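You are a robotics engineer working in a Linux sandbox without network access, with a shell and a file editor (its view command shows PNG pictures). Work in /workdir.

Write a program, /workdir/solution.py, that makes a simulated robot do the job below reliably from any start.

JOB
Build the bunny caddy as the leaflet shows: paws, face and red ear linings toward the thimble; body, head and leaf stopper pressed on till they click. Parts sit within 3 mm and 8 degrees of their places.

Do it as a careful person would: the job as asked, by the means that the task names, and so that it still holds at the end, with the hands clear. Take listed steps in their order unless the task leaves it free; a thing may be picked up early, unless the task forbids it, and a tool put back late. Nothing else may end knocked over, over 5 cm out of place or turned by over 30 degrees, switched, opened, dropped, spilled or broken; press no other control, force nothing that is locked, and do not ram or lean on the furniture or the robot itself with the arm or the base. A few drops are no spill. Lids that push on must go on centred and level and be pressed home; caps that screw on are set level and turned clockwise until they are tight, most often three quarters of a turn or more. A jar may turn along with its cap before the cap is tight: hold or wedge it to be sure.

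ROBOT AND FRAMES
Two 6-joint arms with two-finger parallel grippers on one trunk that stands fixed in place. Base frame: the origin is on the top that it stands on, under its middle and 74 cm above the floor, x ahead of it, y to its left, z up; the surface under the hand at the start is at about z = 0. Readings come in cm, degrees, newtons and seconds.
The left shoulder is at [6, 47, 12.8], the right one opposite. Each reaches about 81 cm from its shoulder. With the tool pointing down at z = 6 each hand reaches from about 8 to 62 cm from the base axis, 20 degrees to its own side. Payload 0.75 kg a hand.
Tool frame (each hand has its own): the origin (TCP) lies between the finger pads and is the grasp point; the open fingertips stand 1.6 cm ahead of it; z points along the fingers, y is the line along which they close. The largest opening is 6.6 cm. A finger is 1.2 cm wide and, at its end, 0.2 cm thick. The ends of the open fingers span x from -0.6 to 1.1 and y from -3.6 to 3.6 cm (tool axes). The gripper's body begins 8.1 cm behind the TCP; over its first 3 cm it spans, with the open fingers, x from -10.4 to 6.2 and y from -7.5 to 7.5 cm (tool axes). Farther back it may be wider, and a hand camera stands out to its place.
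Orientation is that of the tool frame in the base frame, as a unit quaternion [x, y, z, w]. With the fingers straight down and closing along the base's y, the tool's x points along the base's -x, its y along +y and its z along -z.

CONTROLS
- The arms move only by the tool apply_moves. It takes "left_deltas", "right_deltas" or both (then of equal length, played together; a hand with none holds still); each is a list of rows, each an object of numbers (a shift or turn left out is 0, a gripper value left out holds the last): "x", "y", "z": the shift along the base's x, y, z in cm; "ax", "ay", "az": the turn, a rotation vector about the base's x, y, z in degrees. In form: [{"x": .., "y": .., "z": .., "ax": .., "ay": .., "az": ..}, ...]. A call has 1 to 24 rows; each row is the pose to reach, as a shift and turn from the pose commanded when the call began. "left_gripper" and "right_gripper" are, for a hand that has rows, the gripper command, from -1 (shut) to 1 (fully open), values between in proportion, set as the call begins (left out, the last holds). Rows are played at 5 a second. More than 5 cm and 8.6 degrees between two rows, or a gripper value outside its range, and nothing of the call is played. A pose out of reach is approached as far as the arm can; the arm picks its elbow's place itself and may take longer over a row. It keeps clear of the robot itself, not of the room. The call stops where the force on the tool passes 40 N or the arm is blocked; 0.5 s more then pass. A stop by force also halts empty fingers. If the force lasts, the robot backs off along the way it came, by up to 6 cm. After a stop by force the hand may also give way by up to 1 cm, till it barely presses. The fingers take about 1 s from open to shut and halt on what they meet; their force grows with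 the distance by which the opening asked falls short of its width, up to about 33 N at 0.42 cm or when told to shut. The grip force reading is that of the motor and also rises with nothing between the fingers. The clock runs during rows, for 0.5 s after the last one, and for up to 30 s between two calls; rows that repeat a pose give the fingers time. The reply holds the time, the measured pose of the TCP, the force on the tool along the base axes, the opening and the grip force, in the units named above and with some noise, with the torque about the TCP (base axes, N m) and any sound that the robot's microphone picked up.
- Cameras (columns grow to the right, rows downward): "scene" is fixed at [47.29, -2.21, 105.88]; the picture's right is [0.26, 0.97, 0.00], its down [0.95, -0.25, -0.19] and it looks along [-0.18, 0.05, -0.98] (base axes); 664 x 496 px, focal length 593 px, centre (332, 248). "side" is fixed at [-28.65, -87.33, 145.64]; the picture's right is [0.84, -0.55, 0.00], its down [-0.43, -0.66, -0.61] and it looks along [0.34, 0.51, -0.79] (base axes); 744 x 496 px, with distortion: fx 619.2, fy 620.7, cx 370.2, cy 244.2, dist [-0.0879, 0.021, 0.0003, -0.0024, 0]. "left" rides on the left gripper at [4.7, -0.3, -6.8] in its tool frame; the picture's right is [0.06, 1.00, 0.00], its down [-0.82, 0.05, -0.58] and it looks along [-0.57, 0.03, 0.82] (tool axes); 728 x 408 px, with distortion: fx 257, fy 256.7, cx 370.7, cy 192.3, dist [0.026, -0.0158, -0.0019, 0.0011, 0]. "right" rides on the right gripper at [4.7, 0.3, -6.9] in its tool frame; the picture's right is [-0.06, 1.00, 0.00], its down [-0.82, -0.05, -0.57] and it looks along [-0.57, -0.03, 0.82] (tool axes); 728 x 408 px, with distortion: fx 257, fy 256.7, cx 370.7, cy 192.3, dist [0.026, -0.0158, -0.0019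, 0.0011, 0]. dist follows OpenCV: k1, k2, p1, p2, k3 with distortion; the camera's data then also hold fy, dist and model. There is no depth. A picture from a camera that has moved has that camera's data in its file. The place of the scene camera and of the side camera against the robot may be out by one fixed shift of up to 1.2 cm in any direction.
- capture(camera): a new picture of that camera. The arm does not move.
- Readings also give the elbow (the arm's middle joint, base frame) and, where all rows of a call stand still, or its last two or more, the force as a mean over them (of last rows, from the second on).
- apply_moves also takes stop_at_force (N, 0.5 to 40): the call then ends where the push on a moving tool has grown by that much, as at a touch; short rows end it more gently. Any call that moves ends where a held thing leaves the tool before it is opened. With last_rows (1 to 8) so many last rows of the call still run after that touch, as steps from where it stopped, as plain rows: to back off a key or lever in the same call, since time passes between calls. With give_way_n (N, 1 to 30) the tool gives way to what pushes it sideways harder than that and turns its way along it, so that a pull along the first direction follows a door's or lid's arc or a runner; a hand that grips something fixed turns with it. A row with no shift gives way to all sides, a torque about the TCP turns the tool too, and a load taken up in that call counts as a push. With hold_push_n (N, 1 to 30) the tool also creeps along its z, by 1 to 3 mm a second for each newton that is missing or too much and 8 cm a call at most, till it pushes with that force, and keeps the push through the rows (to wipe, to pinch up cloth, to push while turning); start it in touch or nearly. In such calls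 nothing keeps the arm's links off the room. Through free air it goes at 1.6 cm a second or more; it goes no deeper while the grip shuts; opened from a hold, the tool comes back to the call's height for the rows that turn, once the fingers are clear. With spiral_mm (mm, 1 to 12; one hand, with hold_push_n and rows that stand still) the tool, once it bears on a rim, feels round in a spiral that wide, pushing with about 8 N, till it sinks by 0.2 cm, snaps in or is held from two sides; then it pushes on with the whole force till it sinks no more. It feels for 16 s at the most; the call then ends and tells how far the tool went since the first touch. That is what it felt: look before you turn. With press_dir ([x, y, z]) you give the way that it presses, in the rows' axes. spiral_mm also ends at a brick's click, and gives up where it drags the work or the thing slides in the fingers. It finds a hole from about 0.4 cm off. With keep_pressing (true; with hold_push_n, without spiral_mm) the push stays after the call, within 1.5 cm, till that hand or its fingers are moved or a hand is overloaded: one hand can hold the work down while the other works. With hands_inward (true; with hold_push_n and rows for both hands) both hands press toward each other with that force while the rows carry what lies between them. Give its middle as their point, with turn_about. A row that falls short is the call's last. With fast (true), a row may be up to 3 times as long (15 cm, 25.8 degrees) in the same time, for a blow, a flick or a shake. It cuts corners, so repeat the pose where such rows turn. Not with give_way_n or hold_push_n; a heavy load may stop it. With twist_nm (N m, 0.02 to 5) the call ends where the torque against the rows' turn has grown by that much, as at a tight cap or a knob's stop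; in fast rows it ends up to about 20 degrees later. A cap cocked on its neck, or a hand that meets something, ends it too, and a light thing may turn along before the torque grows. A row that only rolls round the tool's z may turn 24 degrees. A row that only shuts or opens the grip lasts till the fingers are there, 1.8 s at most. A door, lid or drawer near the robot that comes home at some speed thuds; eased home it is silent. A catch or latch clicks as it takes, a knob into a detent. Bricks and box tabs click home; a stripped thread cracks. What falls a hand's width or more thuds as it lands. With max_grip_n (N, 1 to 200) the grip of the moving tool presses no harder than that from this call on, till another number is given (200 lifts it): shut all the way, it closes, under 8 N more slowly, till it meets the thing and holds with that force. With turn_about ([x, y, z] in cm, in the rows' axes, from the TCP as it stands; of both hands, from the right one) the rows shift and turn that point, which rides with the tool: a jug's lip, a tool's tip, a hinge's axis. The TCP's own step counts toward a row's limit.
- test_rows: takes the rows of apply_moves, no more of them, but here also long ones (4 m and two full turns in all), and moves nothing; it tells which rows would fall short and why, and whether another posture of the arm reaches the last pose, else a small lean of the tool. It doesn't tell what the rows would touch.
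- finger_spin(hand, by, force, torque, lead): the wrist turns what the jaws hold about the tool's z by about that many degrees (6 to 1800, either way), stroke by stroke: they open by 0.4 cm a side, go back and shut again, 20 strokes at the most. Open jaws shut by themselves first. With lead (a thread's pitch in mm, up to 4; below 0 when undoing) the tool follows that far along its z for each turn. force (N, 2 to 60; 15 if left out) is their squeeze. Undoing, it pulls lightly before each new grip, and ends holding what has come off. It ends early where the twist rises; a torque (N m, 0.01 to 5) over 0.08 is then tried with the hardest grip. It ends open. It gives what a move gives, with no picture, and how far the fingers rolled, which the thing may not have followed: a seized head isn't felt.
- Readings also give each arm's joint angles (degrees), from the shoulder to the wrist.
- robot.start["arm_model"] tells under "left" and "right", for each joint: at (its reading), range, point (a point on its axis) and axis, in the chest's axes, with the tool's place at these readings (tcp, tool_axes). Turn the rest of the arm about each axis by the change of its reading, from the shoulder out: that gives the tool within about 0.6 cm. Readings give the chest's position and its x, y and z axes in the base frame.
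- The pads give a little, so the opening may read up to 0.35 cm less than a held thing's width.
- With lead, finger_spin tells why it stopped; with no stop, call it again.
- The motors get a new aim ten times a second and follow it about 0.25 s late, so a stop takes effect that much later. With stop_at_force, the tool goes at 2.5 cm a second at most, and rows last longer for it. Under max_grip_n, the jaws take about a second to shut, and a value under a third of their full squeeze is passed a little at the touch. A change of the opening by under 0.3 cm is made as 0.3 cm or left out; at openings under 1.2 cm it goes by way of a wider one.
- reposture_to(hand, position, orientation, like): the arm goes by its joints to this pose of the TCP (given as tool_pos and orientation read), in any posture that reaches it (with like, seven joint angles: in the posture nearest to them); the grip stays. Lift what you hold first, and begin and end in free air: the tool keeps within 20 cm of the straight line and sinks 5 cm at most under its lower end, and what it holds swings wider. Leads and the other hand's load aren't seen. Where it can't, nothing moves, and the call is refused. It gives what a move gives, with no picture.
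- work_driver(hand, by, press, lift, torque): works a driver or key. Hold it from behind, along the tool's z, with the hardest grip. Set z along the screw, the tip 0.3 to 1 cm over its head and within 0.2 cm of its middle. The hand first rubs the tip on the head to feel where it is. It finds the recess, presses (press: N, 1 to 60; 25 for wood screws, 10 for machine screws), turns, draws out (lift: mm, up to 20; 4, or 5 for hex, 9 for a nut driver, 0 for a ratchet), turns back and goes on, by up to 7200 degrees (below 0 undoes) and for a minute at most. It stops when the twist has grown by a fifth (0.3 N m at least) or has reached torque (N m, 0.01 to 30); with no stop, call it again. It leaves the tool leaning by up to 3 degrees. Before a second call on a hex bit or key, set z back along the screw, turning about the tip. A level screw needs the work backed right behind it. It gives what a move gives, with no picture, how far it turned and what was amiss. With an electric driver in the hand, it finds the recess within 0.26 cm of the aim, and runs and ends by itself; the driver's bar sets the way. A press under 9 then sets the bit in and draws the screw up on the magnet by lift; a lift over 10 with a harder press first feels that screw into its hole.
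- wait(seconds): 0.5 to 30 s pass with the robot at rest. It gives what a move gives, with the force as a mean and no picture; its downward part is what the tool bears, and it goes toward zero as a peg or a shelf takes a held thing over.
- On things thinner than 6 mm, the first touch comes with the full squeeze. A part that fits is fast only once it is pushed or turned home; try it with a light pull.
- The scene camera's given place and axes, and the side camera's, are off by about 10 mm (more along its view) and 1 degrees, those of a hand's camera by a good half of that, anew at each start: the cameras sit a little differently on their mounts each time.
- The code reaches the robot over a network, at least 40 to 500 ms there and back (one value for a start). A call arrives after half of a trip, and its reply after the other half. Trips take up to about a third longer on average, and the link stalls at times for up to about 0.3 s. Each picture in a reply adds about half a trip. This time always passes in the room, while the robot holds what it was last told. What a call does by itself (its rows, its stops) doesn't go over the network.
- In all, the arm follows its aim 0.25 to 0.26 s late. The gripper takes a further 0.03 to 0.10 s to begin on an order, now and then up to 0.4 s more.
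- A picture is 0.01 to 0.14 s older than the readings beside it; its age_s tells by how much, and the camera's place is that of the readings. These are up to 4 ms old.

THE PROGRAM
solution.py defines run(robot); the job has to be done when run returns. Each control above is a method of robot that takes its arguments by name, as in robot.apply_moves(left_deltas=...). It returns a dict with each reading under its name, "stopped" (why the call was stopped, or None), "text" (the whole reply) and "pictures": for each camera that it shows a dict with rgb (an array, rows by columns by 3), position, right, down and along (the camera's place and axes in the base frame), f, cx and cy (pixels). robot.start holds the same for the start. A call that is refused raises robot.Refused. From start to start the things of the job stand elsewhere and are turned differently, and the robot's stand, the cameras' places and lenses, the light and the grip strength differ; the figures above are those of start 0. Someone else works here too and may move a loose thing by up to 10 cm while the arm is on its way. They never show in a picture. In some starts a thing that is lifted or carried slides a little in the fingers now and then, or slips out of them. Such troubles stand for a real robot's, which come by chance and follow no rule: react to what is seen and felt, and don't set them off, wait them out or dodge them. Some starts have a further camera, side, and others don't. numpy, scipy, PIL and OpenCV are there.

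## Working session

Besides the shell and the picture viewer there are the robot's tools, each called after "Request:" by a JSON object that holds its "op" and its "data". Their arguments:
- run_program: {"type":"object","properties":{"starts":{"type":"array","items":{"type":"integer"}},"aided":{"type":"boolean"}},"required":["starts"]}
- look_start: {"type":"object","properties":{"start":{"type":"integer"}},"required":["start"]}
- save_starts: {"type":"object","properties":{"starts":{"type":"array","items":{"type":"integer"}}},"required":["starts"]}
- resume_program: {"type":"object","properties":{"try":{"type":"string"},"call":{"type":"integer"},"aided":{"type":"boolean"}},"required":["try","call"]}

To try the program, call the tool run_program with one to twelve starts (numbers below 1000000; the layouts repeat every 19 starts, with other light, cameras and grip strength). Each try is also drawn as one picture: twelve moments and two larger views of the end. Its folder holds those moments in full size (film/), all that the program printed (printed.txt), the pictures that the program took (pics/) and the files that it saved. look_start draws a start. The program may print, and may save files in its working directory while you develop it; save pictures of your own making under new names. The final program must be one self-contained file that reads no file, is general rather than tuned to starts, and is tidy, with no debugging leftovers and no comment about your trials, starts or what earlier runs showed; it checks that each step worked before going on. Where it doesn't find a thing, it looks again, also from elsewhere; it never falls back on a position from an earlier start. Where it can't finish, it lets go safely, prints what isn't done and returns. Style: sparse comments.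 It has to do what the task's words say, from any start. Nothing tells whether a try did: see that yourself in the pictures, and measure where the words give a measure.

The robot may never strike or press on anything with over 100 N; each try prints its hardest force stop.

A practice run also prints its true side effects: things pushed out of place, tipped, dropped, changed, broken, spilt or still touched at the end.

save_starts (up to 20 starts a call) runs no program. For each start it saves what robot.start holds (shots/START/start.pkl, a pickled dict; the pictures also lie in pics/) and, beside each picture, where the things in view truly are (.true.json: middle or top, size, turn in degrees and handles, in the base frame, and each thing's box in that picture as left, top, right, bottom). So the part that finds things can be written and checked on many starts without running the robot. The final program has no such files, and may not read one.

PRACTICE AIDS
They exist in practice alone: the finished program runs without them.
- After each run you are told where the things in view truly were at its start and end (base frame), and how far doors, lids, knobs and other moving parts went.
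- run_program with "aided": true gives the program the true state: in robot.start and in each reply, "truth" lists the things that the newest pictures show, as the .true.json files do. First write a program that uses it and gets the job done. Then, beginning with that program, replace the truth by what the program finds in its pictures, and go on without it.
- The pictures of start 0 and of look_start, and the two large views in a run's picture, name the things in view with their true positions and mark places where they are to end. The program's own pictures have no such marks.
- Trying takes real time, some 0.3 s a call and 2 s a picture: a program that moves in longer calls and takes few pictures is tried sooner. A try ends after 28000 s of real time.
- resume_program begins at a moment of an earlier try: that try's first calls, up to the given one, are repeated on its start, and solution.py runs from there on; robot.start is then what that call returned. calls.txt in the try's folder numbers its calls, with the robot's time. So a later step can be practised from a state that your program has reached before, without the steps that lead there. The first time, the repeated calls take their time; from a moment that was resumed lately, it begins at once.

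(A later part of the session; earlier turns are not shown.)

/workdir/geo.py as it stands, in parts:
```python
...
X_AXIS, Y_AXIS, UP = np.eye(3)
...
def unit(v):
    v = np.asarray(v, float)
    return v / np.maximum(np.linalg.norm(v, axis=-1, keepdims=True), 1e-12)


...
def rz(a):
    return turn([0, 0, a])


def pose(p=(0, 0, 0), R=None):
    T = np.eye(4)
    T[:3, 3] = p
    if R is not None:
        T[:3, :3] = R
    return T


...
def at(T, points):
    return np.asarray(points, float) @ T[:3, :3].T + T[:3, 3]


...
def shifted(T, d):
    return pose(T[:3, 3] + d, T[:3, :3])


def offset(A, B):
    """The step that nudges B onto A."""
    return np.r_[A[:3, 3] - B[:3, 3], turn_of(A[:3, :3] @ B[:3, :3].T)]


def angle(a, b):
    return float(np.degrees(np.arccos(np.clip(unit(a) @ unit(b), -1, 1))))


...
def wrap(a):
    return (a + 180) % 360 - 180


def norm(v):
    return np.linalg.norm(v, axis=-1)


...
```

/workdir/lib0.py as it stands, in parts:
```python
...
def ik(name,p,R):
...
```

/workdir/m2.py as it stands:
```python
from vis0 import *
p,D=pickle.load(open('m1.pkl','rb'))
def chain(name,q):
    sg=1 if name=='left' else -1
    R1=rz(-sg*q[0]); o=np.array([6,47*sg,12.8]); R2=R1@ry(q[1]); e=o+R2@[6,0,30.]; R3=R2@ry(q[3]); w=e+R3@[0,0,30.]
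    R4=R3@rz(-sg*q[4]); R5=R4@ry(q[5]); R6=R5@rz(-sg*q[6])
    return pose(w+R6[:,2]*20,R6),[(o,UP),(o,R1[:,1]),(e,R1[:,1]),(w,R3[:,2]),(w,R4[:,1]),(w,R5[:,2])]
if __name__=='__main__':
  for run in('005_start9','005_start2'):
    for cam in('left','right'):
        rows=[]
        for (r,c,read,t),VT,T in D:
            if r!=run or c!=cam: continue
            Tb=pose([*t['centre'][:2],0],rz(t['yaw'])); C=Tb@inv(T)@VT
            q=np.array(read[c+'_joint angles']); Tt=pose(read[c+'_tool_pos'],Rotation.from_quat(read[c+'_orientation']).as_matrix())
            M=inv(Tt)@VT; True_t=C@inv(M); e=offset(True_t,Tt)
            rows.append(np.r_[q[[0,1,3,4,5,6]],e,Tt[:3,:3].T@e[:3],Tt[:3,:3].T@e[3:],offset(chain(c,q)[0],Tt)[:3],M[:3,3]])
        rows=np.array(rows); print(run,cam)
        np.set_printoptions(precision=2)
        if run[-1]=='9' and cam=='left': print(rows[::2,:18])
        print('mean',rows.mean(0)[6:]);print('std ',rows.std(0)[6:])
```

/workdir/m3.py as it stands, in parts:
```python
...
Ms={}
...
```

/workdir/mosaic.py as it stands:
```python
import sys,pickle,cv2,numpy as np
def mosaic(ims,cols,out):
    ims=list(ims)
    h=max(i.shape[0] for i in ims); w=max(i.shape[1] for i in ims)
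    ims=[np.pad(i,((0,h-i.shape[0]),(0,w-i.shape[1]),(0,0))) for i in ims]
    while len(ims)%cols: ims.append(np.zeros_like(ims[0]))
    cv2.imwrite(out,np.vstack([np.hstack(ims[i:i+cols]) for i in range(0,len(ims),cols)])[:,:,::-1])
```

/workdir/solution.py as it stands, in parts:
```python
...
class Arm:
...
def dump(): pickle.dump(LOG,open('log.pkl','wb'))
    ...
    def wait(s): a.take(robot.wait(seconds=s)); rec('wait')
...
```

```bash
cd /workdir; cat > m4.py <<'EOF'
from vis0 import *
from m2 import chain
from lib0 import ik
np.set_printoptions(precision=2)
L=pickle.load(open('runs/006_start9/log.pkl','rb')); I=[0,1,3,4,5,6]
E=[];TQ=[];Q=[]
for k,l in enumerate(L):
    r=l['r']; p=np.array(r['left_tool_pos']); q=np.array(r['left_joint angles']); qc=ik('left',l['cp'],l['cR']); T,J=chain('left',q)
    qm=ik('left',p,Rotation.from_quat(r['left_orientation']).as_matrix())
    F=np.array(r['left_force']); M=np.array(r['left_wrist_torque'])
    tau=np.array([a@(M+np.cross((p-o)/100,F)) for o,a in J]); sg=np.array([-1,1,1,-1,1,-1])
    e=(qc-q)[I]*sg; E.append(e); TQ.append(tau); Q.append(q[I]*sg)
    if k<38: print(l['tag'],r['clock'],p,p-l['cp'],'e',e,'tau',tau)
E=np.array(E);TQ=np.array(TQ);Q=np.array(Q)
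for j in range(6):
    c=np.polyfit(TQ[:,j],E[:,j],1); print(j,c,np.std(E[:,j]-np.polyval(c,TQ[:,j])))
dq=np.diff(Q,axis=0)
for j in range(6):
    for s in(1,-1):
        m=dq[:,j]*s>0.8; print(j,s,'lag',np.percentile(E[1:][m,j],[10,30,50,70,90]),'tau',np.percentile(TQ[1:][m,j],[10,30,50,70,90]))
EOF
python3 m4.py
```

```text
start 0.0 [42.56 29.84 21.97] [0. 0. 0.] e [-0.08 -0.09  0.08  0.07  0.08 -0.08] tau [ 0.22  0.05 -0.18  0.13 -0.15  0.02]
wait 2.6 [42.53 29.79 21.99] [-0.03 -0.05  0.02] e [-0.08 -0.09  0.08  0.27 -0.02 -0.08] tau [-0.16  0.32  0.68 -0.02  0.18 -0.02]
big 7.9 [30.07  5.3  14.62] [0.07 0.3  0.62] e [-0.52  0.88 -0.25  0.95 -0.12 -0.47] tau [-0.22 -2.43 -2.4  -0.04 -0.61  0.02]
wait 9.0 [30.02  5.2  14.47] [0.02 0.2  0.47] e [-0.42  0.68 -0.25  1.05  0.08 -0.87] tau [-0.11 -1.91 -1.02 -0.    0.09  0.  ]
wait 10.7 [30.01  5.21 14.43] [0.01 0.21 0.43] e [-0.42  0.68 -0.25  1.15  0.18 -0.87] tau [ 0.1  -1.89 -1.16  0.09 -0.02  0.04]
wait 15.3 [29.96  5.19 14.3 ] [-0.04  0.19  0.3 ] e [-0.32  0.58 -0.35  1.15  0.18 -0.87] tau [-0.12 -0.74 -0.1   0.01  0.28  0.01]
step 16.1 [29.94  5.23 14.27] [-0.06  0.23 -0.03] e [-0.32  0.38 -0.7   1.15  0.52 -0.87] tau [ 0.06  0.45  2.07  0.03  0.96 -0.01]
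step 17.0 [29.84  5.35 14.23] [-0.16  0.35 -0.37] e [-0.32  0.2  -1.06  1.15  0.56 -0.86] tau [ 0.09  1.69  3.56  0.03  1.51 -0.01]
step 17.8 [29.89  5.31 14.43] [-0.11  0.31 -0.47] e [-0.32  0.02 -0.92  1.14  0.5  -0.86] tau [0.27 1.44 3.41 0.1  1.49 0.03]
step 18.7 [29.84  5.35 14.5 ] [-0.16  0.35 -0.7 ] e [-0.32 -0.16 -0.98  1.14  0.54 -0.86] tau [ 0.21  2.08  3.63  0.04  1.45 -0.03]
step 19.5 [29.84  5.33 14.7 ] [-0.16  0.33 -0.8 ] e [-0.32 -0.33 -0.96  1.14  0.49 -0.85] tau [ 0.02  1.9   3.    0.02  1.15 -0.01]
step 20.4 [29.86  5.28 14.9 ] [-0.14  0.28 -0.9 ] e [-0.32 -0.49 -0.93  1.14  0.53 -0.85] tau [-0.36  2.11  2.85 -0.05  0.96  0.02]
step 21.4 [29.86  5.3  15.04] [-0.14  0.3  -1.06] e [-0.32 -0.65 -0.92  1.13  0.37 -0.85] tau [-0.18  2.57  2.87 -0.09  0.84 -0.04]
wait 24.0 [29.86  5.23 15.18] [-0.14  0.23 -0.92] e [-0.32 -0.55 -0.82  1.13  0.37 -0.85] tau [0.6  2.15 2.2  0.17 0.56 0.01]
step 24.8 [29.88  5.2  15.22] [-0.12  0.2  -0.58] e [-0.32 -0.39 -0.43  1.14 -0.07 -0.85] tau [ 0.14  0.38 -0.23  0.04 -0.04 -0.  ]
step 25.7 [29.96  5.11 15.27] [-0.04  0.11 -0.23] e [-0.32 -0.23 -0.06  1.14 -0.11 -0.85] tau [ 0.2  -1.   -2.78  0.07 -1.24  0.04]
step 26.5 [29.98  5.06 15.15] [-0.02  0.06 -0.05] e [-0.32 -0.06  0.02  1.14 -0.06 -0.86] tau [-0.29 -1.08 -2.26 -0.06 -0.87  0.  ]
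step 27.4 [30.01  5.05 15.09] [0.01 0.05 0.19] e [-0.32  0.12  0.18  1.14 -0.2  -0.96] tau [-0.13 -1.17 -2.2  -0.04 -0.82 -0.  ]
step 28.2 [29.95  5.12 14.81] [-0.05  0.12  0.21] e [-0.32  0.3  -0.06  1.15 -0.14 -0.96] tau [-0.19 -1.79 -2.74 -0.06 -0.96  0.01]
step 29.0 [29.96  5.1  14.67] [-0.04  0.1   0.37] e [-0.32  0.48 -0.    1.15 -0.08 -0.97] tau [ 0.13 -1.78 -2.41  0.07 -0.8   0.04]
step 29.9 [29.96  5.07 14.61] [-0.04  0.07  0.61] e [-0.32  0.68  0.15  1.15 -0.22 -0.97] tau [-0.23 -1.89 -2.25  0.01 -0.63  0.04]
wait 32.5 [29.95  5.09 14.53] [-0.05  0.09  0.53] e [-0.32  0.58  0.05  1.15 -0.12 -0.97] tau [ 0.13 -1.77 -1.52  0.09 -0.25  0.02]
step 33.3 [30.04  5.13 14.48] [-0.26  0.13  0.48] e [-0.03  0.84 -0.41  1.05 -0.03 -0.8 ] tau [-0.5  -1.19  0.18 -0.06  0.6   0.06]
step 34.2 [30.24  5.24 14.19] [-0.36  0.24  0.19] e [-0.05  0.7  -0.77  1.05  0.07 -0.84] tau [-0.32  0.43  3.28 -0.    1.95  0.03]
step 35.0 [30.49  5.27 14.15] [-0.41  0.27  0.15] e [-0.07  0.77 -0.84  1.15  0.18 -0.79] tau [-0.52  0.79  3.71 -0.07  2.04  0.02]
step 35.8 [30.81  5.24 14.17] [-0.39  0.24  0.17] e [-0.09  0.75 -0.92  1.16  0.28 -0.84] tau [-0.4   0.59  3.71 -0.04  1.97  0.02]
step 36.7 [31.1   5.21 14.08] [-0.4   0.21  0.08] e [-0.01  0.72 -1.    1.08  0.4  -0.79] tau [-0.44  0.52  3.73  0.01  1.99  0.04]
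step 37.5 [31.44  5.22 14.12] [-0.36  0.22  0.12] e [-0.04  0.7  -0.89  1.09  0.41 -0.86] tau [-0.21  0.63  3.6   0.05  1.85  0.03]
step 38.4 [31.74  5.22 14.09] [-0.36  0.22  0.09] e [-0.07  0.68 -0.98  1.11  0.43 -0.83] tau [-0.72  0.84  3.92 -0.07  2.01  0.04]
wait 41.0 [31.79  5.2  14.14] [-0.31  0.2   0.14] e [-0.17  0.68 -0.78  1.21  0.43 -0.93] tau [-0.65  0.54  2.87 -0.08  1.49  0.04]
step 41.8 [31.81  5.2  14.14] [0.01 0.2  0.14] e [-0.54  0.4  -0.39  1.39  0.31 -1.36] tau [-0.24 -0.15  1.03 -0.08  0.59 -0.01]
step 42.7 [31.6   5.1  14.08] [0.1  0.1  0.08] e [-0.51  0.12 -0.1   1.38  0.2  -1.39] tau [ 0.25 -1.64 -3.01 -0.03 -1.34 -0.02]
step 43.5 [31.31  5.14 13.82] [ 0.11  0.14 -0.18] e [-0.59 -0.15 -0.12  1.46  0.08 -1.44] tau [ 0.64 -1.53 -2.9   0.06 -1.26 -0.04]
step 44.4 [31.02  5.08 13.66] [ 0.12  0.08 -0.34] e [-0.57 -0.43  0.06  1.45 -0.02 -1.39] tau [ 0.28 -0.21 -2.41 -0.01 -1.29 -0.01]
step 45.2 [30.65  5.07 13.4 ] [ 0.05  0.07 -0.6 ] e [-0.45 -0.7   0.03  1.35 -0.03 -1.24] tau [ 0.63 -0.23 -2.88  0.12 -1.49  0.  ]
step 46.1 [30.39  5.14 13.17] [ 0.09  0.14 -0.83] e [-0.53 -0.96 -0.01  1.35 -0.03 -1.4 ] tau [ 0.48  0.07 -3.58  0.07 -2.02 -0.01]
step 46.9 [30.12  5.1  12.99] [ 0.12  0.1  -1.01] e [-0.52 -1.22  0.05  1.35 -0.02 -1.37] tau [ 0.66 -0.11 -3.63  0.15 -1.97 -0.  ]
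wait 49.5 [30.08  5.13 12.98] [ 0.08  0.13 -1.02] e [-0.52 -1.12 -0.05  1.35  0.08 -1.27] tau [ 0.66  0.08 -2.85  0.14 -1.61 -0.  ]
0 [-0.35 -0.32] 0.3616510972337887
1 [-0.02 -0.02] 0.8937216453503796
2 [-0.17 -0.08] 0.36751707415026824
3 [0.31 0.75] 0.5114047756436813
4 [ 0.12 -0.29] 0.5462304117924377
5 [-2.61 -0.67] 0.47301984308988226
0 1 lag [-1.18 -0.26  0.09  0.23  0.36] tau [-0.71 -0.39 -0.16 -0.04  0.21]
0 -1 lag [-1.31 -0.68 -0.5  -0.27  0.02] tau [-0.36 -0.04  0.21  0.37  0.82]
1 1 lag [0.45 0.7  0.9  1.04 1.26] tau [0.28 0.68 0.87 1.08 1.56]
1 -1 lag [-1.9  -1.41 -1.19 -0.69 -0.42] tau [-0.51 -0.28 -0.15  0.13  0.88]
2 1 lag [0.12 0.46 0.62 0.9  1.18] tau [-3.96 -3.58 -3.3  -2.98 -1.88]
2 -1 lag [-1.2  -0.99 -0.44 -0.19  0.11] tau [2.31 3.14 3.58 3.93 4.64]
3 1 lag [-0.19  0.45  0.91  1.14  1.46] tau [-0.25 -0.05  0.01  0.13  0.3 ]
3 -1 lag [-0.46 -0.01  0.21  0.73  0.95] tau [-0.3  -0.19 -0.08  0.11  0.26]
4 1 lag [-0.86 -0.49 -0.11  0.45  0.79] tau [-2.25  0.19  1.3   2.08  2.84]
4 -1 lag [-1.83 -0.95 -0.55 -0.36 -0.05] tau [-2.51 -1.97 -1.72 -0.61  2.09]
5 1 lag [-0.85 -0.38 -0.25 -0.08  0.39] tau [-0.04 -0.03 -0.01  0.    0.01]
5 -1 lag [-1.39 -0.99 -0.65 -0.44 -0.2 ] tau [-0.03 -0.01 -0.    0.02  0.05]
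```

```bash
cd /workdir; cat > m5.py <<'EOF'
from m3 import *
for run in('005_start9','005_start2'):
    for cam in('left','right'):
        rows=[]
        for (r,c,read,t),VT,T in D:
            if r!=run or c!=cam: continue
            Tt=pose(read[c+'_tool_pos'],Rotation.from_quat(read[c+'_orientation']).as_matrix())
            rows.append(np.r_[offset(VT@inv(Ms[cam]),Tt),offset(chain(c,read[c+'_joint angles'])[0],Tt)])
        rows=np.array(rows); print(run,cam,rows.mean(0),rows.std(0))
print(rows[:12])
L=pickle.load(open('runs/006_start9/log.pkl','rb'))
print(np.array([np.r_[l['r']['right_tool_pos'],l['r']['right_joint angles'],l['r']['right_force']] for l in L[2::12]]))
print(L[5]['r']['text'][-600:])
EOF
python3 m5.py
```

```text
005_start9 left [ 0.11 -0.03 -0.01  0.09 -0.03  0.13  0.03 -0.04 -0.04 -0.01 -0.01 -0.05] [0.03 0.04 0.03 0.08 0.1  0.11 0.03 0.02 0.03 0.07 0.07 0.07]
005_start9 right [-0.03  0.13  0.    0.07 -0.03  0.11  0.02  0.04 -0.04 -0.01 -0.01  0.03] [0.04 0.04 0.04 0.13 0.16 0.13 0.03 0.02 0.04 0.08 0.07 0.06]
005_start2 left [-0.09  0.08 -0.   -0.01 -0.07  0.01  0.02 -0.05 -0.04 -0.02 -0.01 -0.05] [0.03 0.03 0.03 0.07 0.08 0.08 0.03 0.02 0.04 0.07 0.06 0.08]
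005_start2 right [ 0.01 -0.12  0.   -0.01 -0.07 -0.03  0.02  0.04 -0.04 -0.01  0.    0.04] [0.04 0.04 0.02 0.1  0.14 0.11 0.02 0.03 0.03 0.08 0.06 0.07]
[[-0.01 -0.09 -0.02  0.06 -0.07  0.08  0.    0.08 -0.03  0.   -0.1   0.11]
 [ 0.03 -0.09  0.03 -0.16 -0.16 -0.02  0.04  0.05  0.02  0.03 -0.09  0.04]
 [-0.   -0.09 -0.02  0.    0.09  0.06  0.03  0.05 -0.    0.04 -0.03  0.11]
 [-0.05 -0.2  -0.02 -0.07 -0.07  0.05  0.07  0.   -0.07 -0.15 -0.05  0.03]
 [ 0.02 -0.04 -0.   -0.05 -0.04 -0.06  0.05  0.04 -0.05 -0.   -0.06 -0.06]
 [ 0.03 -0.19 -0.04 -0.06 -0.2  -0.14  0.02  0.05 -0.07  0.   -0.07  0.09]
 [-0.05 -0.13 -0.01  0.16 -0.1  -0.07 -0.03  0.02 -0.09 -0.09  0.03  0.05]
 [ 0.02 -0.14  0.   -0.14 -0.14  0.14  0.01  0.06  0.    0.11 -0.04  0.14]
 [ 0.02 -0.07  0.02  0.02  0.12  0.01  0.03  0.   -0.02 -0.03 -0.    0.01]
 [ 0.01 -0.13  0.08  0.01 -0.11 -0.15  0.04  0.    0.   -0.07 -0.04 -0.06]
 [-0.02 -0.12 -0.02  0.03 -0.02  0.04  0.02  0.01 -0.06 -0.06  0.08  0.07]
 [ 0.02 -0.14  0.    0.05 -0.24  0.04  0.03  0.01 -0.03  0.02  0.   -0.05]]
[[ 28.24 -39.96  24.43  17.1  -23.6    0.   110.3    0.5   93.5   17.1    7.     2.6    1.5 ]
 [ 28.08 -40.1   24.36  16.9  -24.     0.   110.7    0.6   93.5   16.9    4.8    1.9    2.8 ]
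 [ 28.05 -40.11  24.39  16.8  -24.1    0.   110.8    0.7   93.4   16.9    3.4    1.6    0.2 ]
 [ 28.   -40.12  24.44  16.8  -24.3    0.   110.8    0.7   93.4   16.9    2.2    1.5   -0.3 ]
 [ 27.99 -40.12  24.48  16.8  -24.4    0.   110.8    0.7   93.4   16.9    2.4    0.6   -0.2 ]
 [ 27.97 -40.12  24.52  16.8  -24.5    0.   110.8    0.7   93.4   16.9    1.2    0.1    1.3 ]
 [ 27.96 -40.1   24.53  16.8  -24.5    0.   110.8    0.7   93.4   16.9    1.    -0.7    0.2 ]
 [ 27.95 -40.11  24.55  16.8  -24.6    0.   110.8    0.7   93.4   16.9    1.1    0.     0.4 ]
 [ 27.95 -40.11  24.56  16.8  -24.6    0.   110.8    0.7   93.4   16.9    1.1    1.    -0.6 ]
 [ 27.94 -40.11  24.57  16.8  -24.6    0.   110.8    0.7   93.4   16.9    0.6    0.2   -0.5 ]
 [ 27.96 -40.13  24.59  16.8  -24.7    0.   110.8    0.7   93.4   16.9    0.1    0.6   -1.  ]
 [ 27.96 -40.13  24.59  16.8  -24.7    0.   110.8    0.7   93.4   16.8    0.3   -0.5   -0.6 ]
 [ 27.95 -40.13  24.59  16.8  -24.7    0.   110.8    0.7   93.4   16.8    0.1    0.     0.  ]
 [ 27.95 -40.13  24.6   16.8  -24.7    0.   110.8    0.7   93.4   16.8   -0.6    0.     0.4 ]
 [ 27.95 -40.13  24.6   16.8  -24.7    0.   110.8    0.7   93.4   16.8    0.6    0.2   -0.3 ]]
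_torque: [0.2, 0.06, 0.01]
left_finger_gap: 6.59
left_finger_force: 0.1
left_joint angles: [60.0, 7.6, 0.0, 102.3, 0.9, 39.7, -0.4]
left_elbow: [10.9, 38.51, 41.79]
right_tool_pos: [28.16, -40.06, 24.39]
right_orientation: [0.001, 1.0, 0.004, -0.004]
right_force: [7.2, 3.7, 4.8]
right_mean force: [6.73, 2.8, 3.01]
right_wrist_torque: [-0.11, 0.19, -0.06]
right_finger_gap: 6.59
right_finger_force: 0.1
right_joint angles: [16.9, -23.8, 0.0, 110.5, 0.6, 93.6, 17.0]
right_elbow: [-0.4, -48.89, 42.69]
chest position: [0.0, -0.01, 12.8]
chest axes: [[1.0, 0.0, 0.0], [0.0, 1.0, 0.0], [0.0, 0.0, 1.0]]
```

```bash
cd /workdir
cat > kin.py <<'EOF'
from geo import *


# ---------------------------------------------------------------- kinematics

def spin(axis, degrees):
    a = np.radians(degrees)
    i, j = (axis + 1) % 3, (axis + 2) % 3
    R = np.zeros(np.shape(a) + (3, 3))
    R[..., axis, axis] = 1
    R[..., i, i] = R[..., j, j] = np.cos(a)
    R[..., j, i] = np.sin(a)
    R[..., i, j] = -np.sin(a)
    return R


def poses(p, R):
    T = np.zeros(np.broadcast_shapes(np.shape(p)[:-1], np.shape(R)[:-2]) + (4, 4))
    T[..., :3, :3], T[..., :3, 3], T[..., 3, 3] = R, p, 1
    return T


def leaning(toward, tilt, roll=0):
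    """The tool pointing down, leaned by tilt toward that azimuth and rolled about its own z."""
    return spin(2, toward) @ spin(1, 180 - np.asarray(tilt)) @ spin(2, roll)


class Chain:
    """Joints: waist, shoulder, elbow, forearm roll, wrist pitch, tool roll."""

    def __init__(self, model, chest):
        points, at_ = np.array(model['point']), model['at']
        self.side = np.sign(points[1, 1])
        self.signs = np.array([-self.side, 1, 1, -self.side, 1, -self.side])
        self.shoulder = points[1] + np.round(chest, 1)
        self.upper, self.fore = norm(points[3] - points[1]), norm(points[5] - points[3])
        self.hand = norm(model['tcp'] - points[5])
        self.crank = angle(points[3] - points[1], UP) * np.sign(
            (points[3] - points[1]) @ rz(-self.side * at_[0])[:, 0]) - at_[1]

    def forward(self, q):
        """Tool pose, and a point on and the direction of each joint's axis."""
        q = np.asarray(q, float)
        waist = spin(2, q[..., 0])
        elbow = self.shoulder + self.upper * (waist @ spin(1, q[..., 1] + self.crank))[..., 2]
        fore = waist @ spin(1, q[..., 1] + q[..., 2]) @ spin(2, q[..., 3])
        wrist = elbow + self.fore * fore[..., 2]
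        R = fore @ spin(1, q[..., 4]) @ spin(2, q[..., 5])
        shoulder = self.shoulder + 0 * elbow
        points = np.stack([shoulder, shoulder, elbow, wrist, wrist, wrist], -2)
        axes = np.stack([waist[..., 2], waist[..., 1], waist[..., 1], fore[..., 2], fore[..., 1], R[..., 2]], -2)
        return poses(wrist + self.hand * R[..., 2], R), points, axes

    def tool(self, q):
        return self.forward(q)[0]

    def joints(self, T, near=None):
        w = T[..., :3, 3] - self.hand * T[..., :3, 2] - self.shoulder
        a, b = self.upper, self.fore
        bend = np.arccos(np.clip(((w * w).sum(-1) - a * a - b * b) / (2 * a * b), -1, 1))
        lean = np.arctan2(norm(w[..., :2]), w[..., 2]) - np.arctan2(b * np.sin(bend), a + b * np.cos(bend))
        waist = np.degrees(np.arctan2(w[..., 1], w[..., 0]))
        M = np.swapaxes(spin(2, waist) @ spin(1, np.degrees(lean + bend)), -1, -2) @ T[..., :3, :3]
        q = np.stack([waist, np.degrees(lean) - self.crank, np.degrees(bend) + self.crank,
                      np.degrees(np.arctan2(M[..., 1, 2], M[..., 0, 2])),
                      np.degrees(np.arccos(np.clip(M[..., 2, 2], -1, 1))),
                      np.degrees(np.arctan2(M[..., 2, 1], -M[..., 2, 0]))], -1)
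        if near is not None:
            q[..., [0, 3, 5]] = near[[0, 3, 5]] + wrap(q - near)[..., [0, 3, 5]]
        return q

    @staticmethod
    def room(q):
        """Degrees to the nearest joint limit or singular posture."""
        low, high = np.array([-150, -75, 24, -165, 12, -171]), np.array([150, 67, 168, 165, 123, 171])
        return np.minimum(q - low, high - q).min(-1)
EOF
cat > build.sh <<'EOF'
#!/bin/bash
# usage: build.sh a.py b.py ... -> solution.py
python3 - "$@" <<'PY'
import sys,re,os
mods=[os.path.splitext(f)[0] for f in os.listdir('.') if f.endswith('.py')]
out=[]
for f in sys.argv[1:]:
    s=open(f).read()
    s=re.sub(r'^from (%s) import .*\n'%'|'.join(mods),'',s,flags=re.M)
    out.append(s.strip('\n'))
open('solution.py','w').write('\n\n\n'.join(out)+'\n')
PY
python3 -c "import ast;ast.parse(open('solution.py').read())"
EOF
chmod +x build.sh
cat > survey.py <<'EOF'
from kin import *
import pickle
LOG=[]
class Arm:
    def __init__(s,robot,name):
        s.r=robot; s.n=name; s.ch=Chain(robot.start['arm_model'][name],robot.start['chest position']); s.take(robot.start)
    def take(s,r):
        s.last=r; s.T=pose(r[s.n+'_tool_pos'],Rotation.from_quat(r[s.n+'_orientation']).as_matrix()); s.q=np.array(r[s.n+'_joint angles'])[[0,1,3,4,5,6]]*s.ch.signs
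    def go(s,T,grip=None):
        for rep in range(2):
            q1=s.ch.joints(T); n=int(np.ceil(max(np.abs(q1-s.q).max()/3.5,1)))
            if rep and norm(offset(T,s.T)[:3])<0.5: break
            P=s.ch.tool(s.q+(q1-s.q)*np.linspace(0,1,n+1)[:,None])
            for i in range(0,n,18):
                rows=[dict(zip(('x','y','z','ax','ay','az'),map(float,offset(p,P[i])))) for p in P[i+1:i+19]]
                a={s.n+'_deltas':rows}
                if grip is not None: a[s.n+'_gripper']=grip
                s.take(s.r.apply_moves(**a))
                if s.last['stopped']: print('stopped',s.last['stopped']); return
    def grip(s,g): s.take(s.r.apply_moves(**{s.n+'_deltas':[{}]*5,s.n+'_gripper':g}))
    def shot(s,tag='',cam=None):
        cam=cam or s.n; s.take(s.r.wait(seconds=0.5))
        c=s.r.capture(camera=cam)
        LOG.append(dict(tag=tag,cam=cam,pic=c['pictures'][cam],truth=c.get('truth'),read={k:v for k,v in s.last.items() if k not in('pictures','text','truth')}))
def safe(a,T,zmin):
    q=a.ch.joints(T); pts=at(T,[[x,y,z] for x in(-10.4,6.2) for y in(-7.5,7.5) for z in(-8,-14)])
    return a.ch.room(q)>0 and abs(q[3])<110 and pts[:,2].min()>zmin and (pts[:,0]<50+0.4*pts[:,2]).all() and np.hypot(pts[:,0],pts[:,1]).min()>11
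def run(robot):
    A={n:Arm(robot,n) for n in('left','right')}; rng=np.random.default_rng(2)
    P={t['name']:np.array(t['centre']) for t in robot.start['truth']}
    home={n:pose([26,38*A[n].ch.side,24],leaning(-25*A[n].ch.side,0)) for n in A}
    for n in A: A[n].go(home[n])
    def views(a,name,c,k,d0,d1,zt,zb,tilts=(0,55)):
        todo=[]
        for i in range(4000):
            R=leaning(rng.uniform(-180,180),rng.uniform(*tilts),rng.uniform(-180,180) if len(todo)%2 else 0)
            p=c-R@unit([-0.3,0,1])*rng.uniform(d0,d1)-R@[4.7,0,-6.8]; T=pose(p,R)
            if p[2]>zt and safe(a,T,zb): todo.append(T)
            if len(todo)==k: break
        todo.sort(key=lambda T:a.ch.joints(T)[5])
        for T in todo:
            if d0<15: a.go(shifted(a.T,UP*max(0,14-a.T[2,3]))); a.go(shifted(T,UP*max(0,14-T[2,3])))
            a.go(T); a.shot(name)
        a.go(shifted(a.T,UP*max(0,16-a.T[2,3])))
    for n,names in(('left',['bunny body','bunny head','bunny collar','wooden ear']),('right',['pincushion','wooden spool','thimble','carrot needle tube','leaf stopper'])):
        a=A[n]
        views(a,'base',P['caddy base']*[1,1,.5],9,17,28,12,11)
        T=pose([30,20*a.ch.side,18],leaning(-150*a.ch.side,15,-90*a.ch.side))
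        a.go(T)
        for g in(1,.5,0,-.5,-1,1): a.grip(g); a.shot('finger')
        for nm in names: views(a,nm,P[nm],7,11,13.5,P[nm][2]*2+2.2,8.5,(0,50))
        a.go(home[n])
    L,R=A['left'],A['right']
    R.go(pose([30,-10,22],leaning(65,50)))
    for roll in(-150,-100,-50,0,50,100,150):
        L.go(pose([28,10,27],leaning(-60,0,roll)))
        R.shot('gripper')
    pickle.dump(LOG,open('log.pkl','wb'))
EOF
./build.sh geo.py kin.py survey.py; python3 -c "
from kin import *
import pickle
for i in (0,16):
  d=pickle.load(open(f'shots/{i}/start.pkl','rb'))
  for n in('left','right'):
    c=Chain(d['arm_model'][n],d['chest position']); T=pose(d[n+'_tool_pos'],Rotation.from_quat(d[n+'_orientation']).as_matrix()); q=c.joints(T)
    print(c.upper,c.fore,c.hand,c.crank,np.round(q*c.signs,2),d['arm_model'][n]['at'],np.abs(c.tool(q)-T).max())
    print(c.joints(pose([30,20*c.side,18],leaning(-150*c.side,15,-90*c.side))))
print(c.joints(pose([30,-10,22],leaning(65,50))))
"
```

```text
30.58966655588125 30.00334314705613 19.981126094392177 11.231381655543935 [ 5.170e+01  1.544e+01  7.115e+01 -1.000e-02  9.398e+01  5.170e+01] [51.66, 15.46, 0.0, 71.12, 0.08, 94.0, 51.61] 7.105427357601002e-15
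[-40.60591407   3.80236943  95.87273596 -14.17423938  85.54865271
  21.1476436 ]
30.591477571375986 30.0036431121289 19.97174504143291 11.213515971750523 [ 5.0850e+01  1.2390e+01  6.5970e+01 -1.0000e-02  1.0236e+02  5.0730e+01] [50.84, 12.4, 0.0, 66.0, 0.0, 102.38, 50.67] 7.105427357601002e-15
[ 40.6094123    3.82072613  95.87509226  14.17496282  85.5277259
 -21.14937762]
30.589633865085734 30.002701545027577 19.981166132135527 11.214838117215171 [ 9.000e-02 -3.910e+00  9.909e+01 -1.200e-01  8.539e+01 -2.500e-01] [0.12, -3.89, 0.0, 99.08, -0.14, 85.44, -0.22] 7.105427357601002e-15
[-40.60589914   3.82011989  95.8547345  -14.17423319  85.54889967
  21.14759626]
30.590008172604335 30.001903272959197 19.980845827942325 11.228117935598185 [ 36.16 -11.23  82.67  -0.18 109.11  36.1 ] [36.08, -11.27, 0.0, 82.73, -0.07, 109.08, 35.98] 7.105427357601002e-15
[ 40.60601858   3.80832282  95.86769331  14.17426653  85.54774446
 -21.1477671 ]
[ 52.83724682 -10.73684103 117.28553105  21.83211079  25.72133003
 -27.73329973]
```

Request:
{"op": "run_program", "data": {"starts": [17,3], "aided": true}}

```text
start 17: the program ran to its end; ended at 993 s after 632 calls; force stops 1, the hardest at 41 N; side effects: none; picture: runs/007_start17/film.png
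truly, at the start (base frame, cm): caddy base middle [34.8, 3.7, 3.7], turned -93.0 degrees; bunny collar middle [30.5, 33.2, 1.3], turned -86.0 degrees; wooden ear middle [38.8, 36.8, 4.4], turned -86.0 degrees; wooden ear middle [39.3, 29.8, 4.4], turned -86.0 degrees; pincushion middle [21.7, -18.4, 2.6], turned 13.0 degrees; wooden spool middle [49.3, -22.4, 2.1], turned -76.0 degrees; thimble middle [23.4, -40.9, 1.1], turned -60.0 degrees; carrot needle tube middle [22.3, -3.7, 3.2], turned 99.0 degrees; bunny body middle [19.0, 14.2, 2.0], turned -84.0 degrees; bunny head middle [42.3, 15.7, 2.2], turned -16.0 degrees; leaf stopper middle [43.4, -17.7, 1.6], turned 31.0 degrees; caddy notions parts board middle [33.6, -26.5, 1.2], turned -90.0 degrees; leaflet middle [59.1, 4.9, 13.3], turned -92.0 degrees; bunny parts board middle [32.0, 32.8, 1.1], turned -86.0 degrees
truly, at the end (base frame, cm): caddy base middle [34.8, 3.7, 3.7], turned -93.0 degrees; bunny collar middle [30.5, 33.2, 1.3], turned -86.0 degrees; wooden ear middle [38.8, 36.8, 4.4], turned -86.0 degrees; wooden ear middle [39.3, 29.8, 4.4], turned -86.0 degrees; pincushion middle [21.7, -18.4, 2.6], turned 13.0 degrees; wooden spool middle [49.3, -22.4, 2.1], turned -76.0 degrees; thimble middle [23.4, -40.9, 1.1], turned -60.0 degrees; carrot needle tube middle [22.3, -3.7, 3.2], turned 99.0 degrees; bunny body middle [18.9, 14.2, 2.1], turned -82.0 degrees; bunny head middle [42.3, 15.7, 2.2], turned -16.0 degrees; leaf stopper middle [43.4, -17.7, 1.6], turned 31.0 degrees; caddy notions parts board middle [33.6, -26.5, 1.2], turned -90.0 degrees; leaflet middle [59.1, 4.9, 13.3], turned -92.0 degrees; bunny parts board middle [32.0, 32.8, 1.1], turned -86.0 degrees
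stopped stopped in row 1 (left hand): the force on the tool passed its limit at 41 N (the readings are from after the stop); the commanded pose is now the measured one

start 3: the program ran to its end; ended at 1050 s after 560 calls; force stops 0; side effects: none; picture: runs/007_start3/film.png
truly, at the start (base frame, cm): caddy base middle [34.5, 2.6, 3.7], turned -84.0 degrees; bunny collar middle [32.5, 33.5, 1.3], turned -103.0 degrees; wooden ear middle [41.5, 34.5, 4.4], turned -103.0 degrees; wooden ear middle [39.9, 27.7, 4.4], turned -103.0 degrees; pincushion middle [20.9, -37.8, 2.8], turned -162.0 degrees; wooden spool middle [15.3, -22.3, 1.6], turned -90.0 degrees; thimble middle [27.1, -15.5, 1.9], turned 39.0 degrees; carrot needle tube middle [56.8, -26.1, 3.2], turned -161.0 degrees; bunny body middle [37.8, 42.4, 2.8], turned -35.0 degrees; bunny head middle [21.1, -4.2, 2.4], turned -37.0 degrees; leaf stopper middle [37.9, -33.2, 1.6], turned 107.0 degrees; caddy notions parts board middle [29.9, -25.5, 1.2], turned -85.0 degrees; bunny parts board middle [33.9, 32.7, 1.1], turned -103.0 degrees; leaflet middle [59.9, 2.3, 13.3], turned -89.0 degrees; doll quilt middle [34.1, -53.2, 1.9], its own corners [[31.7, -57.5, 0.1], [25.2, -52.1, 0.1], [47.3, -53.2, 0.1], [42.5, -64.7, 0.1]], 26% lying open
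truly, at the end (base frame, cm): caddy base middle [34.5, 2.6, 3.7], turned -84.0 degrees; bunny collar middle [32.5, 33.5, 1.3], turned -103.0 degrees; wooden ear middle [41.5, 34.5, 4.4], turned -103.0 degrees; wooden ear middle [39.9, 27.6, 4.4], turned -103.0 degrees; pincushion middle [20.9, -37.8, 2.8], turned -162.0 degrees; wooden spool middle [15.3, -22.3, 1.6], turned -90.0 degrees; thimble middle [27.1, -15.5, 1.9], turned 39.0 degrees; carrot needle tube middle [56.8, -26.1, 3.2], turned -161.0 degrees; bunny body middle [37.8, 42.4, 2.8], turned -36.0 degrees; bunny head middle [21.1, -4.2, 2.4], turned -37.0 degrees; leaf stopper middle [37.9, -33.2, 1.6], turned 107.0 degrees; caddy notions parts board middle [29.9, -25.5, 1.2], turned -85.0 degrees; leaflet middle [59.9, 2.3, 13.3], turned -89.0 degrees; bunny parts board middle [33.9, 32.7, 1.1], turned -103.0 degrees
```

```bash
cd /workdir; python3 -c "
from mosaic import *
L=pickle.load(open('runs/007_start3/log.pkl','rb'))
mosaic([l['pic']['rgb'][::-1,::-1][:330,130:600] for l in L if l['tag']=='gripper'][:6],3,'view/a.png')
F=[l for l in L if l['tag']=='finger']
print([l['read'][l['cam']+'_finger_gap'] for l in F])
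mosaic([l['pic']['rgb'] for l in F[0:5:2]+F[6:7]],2,'view/b.png')
"
```

```text
[6.61, 5.0, 3.29, 1.69, 0.0, 6.61, 6.61, 5.0, 3.29, 1.6, 0.0, 6.55]
```

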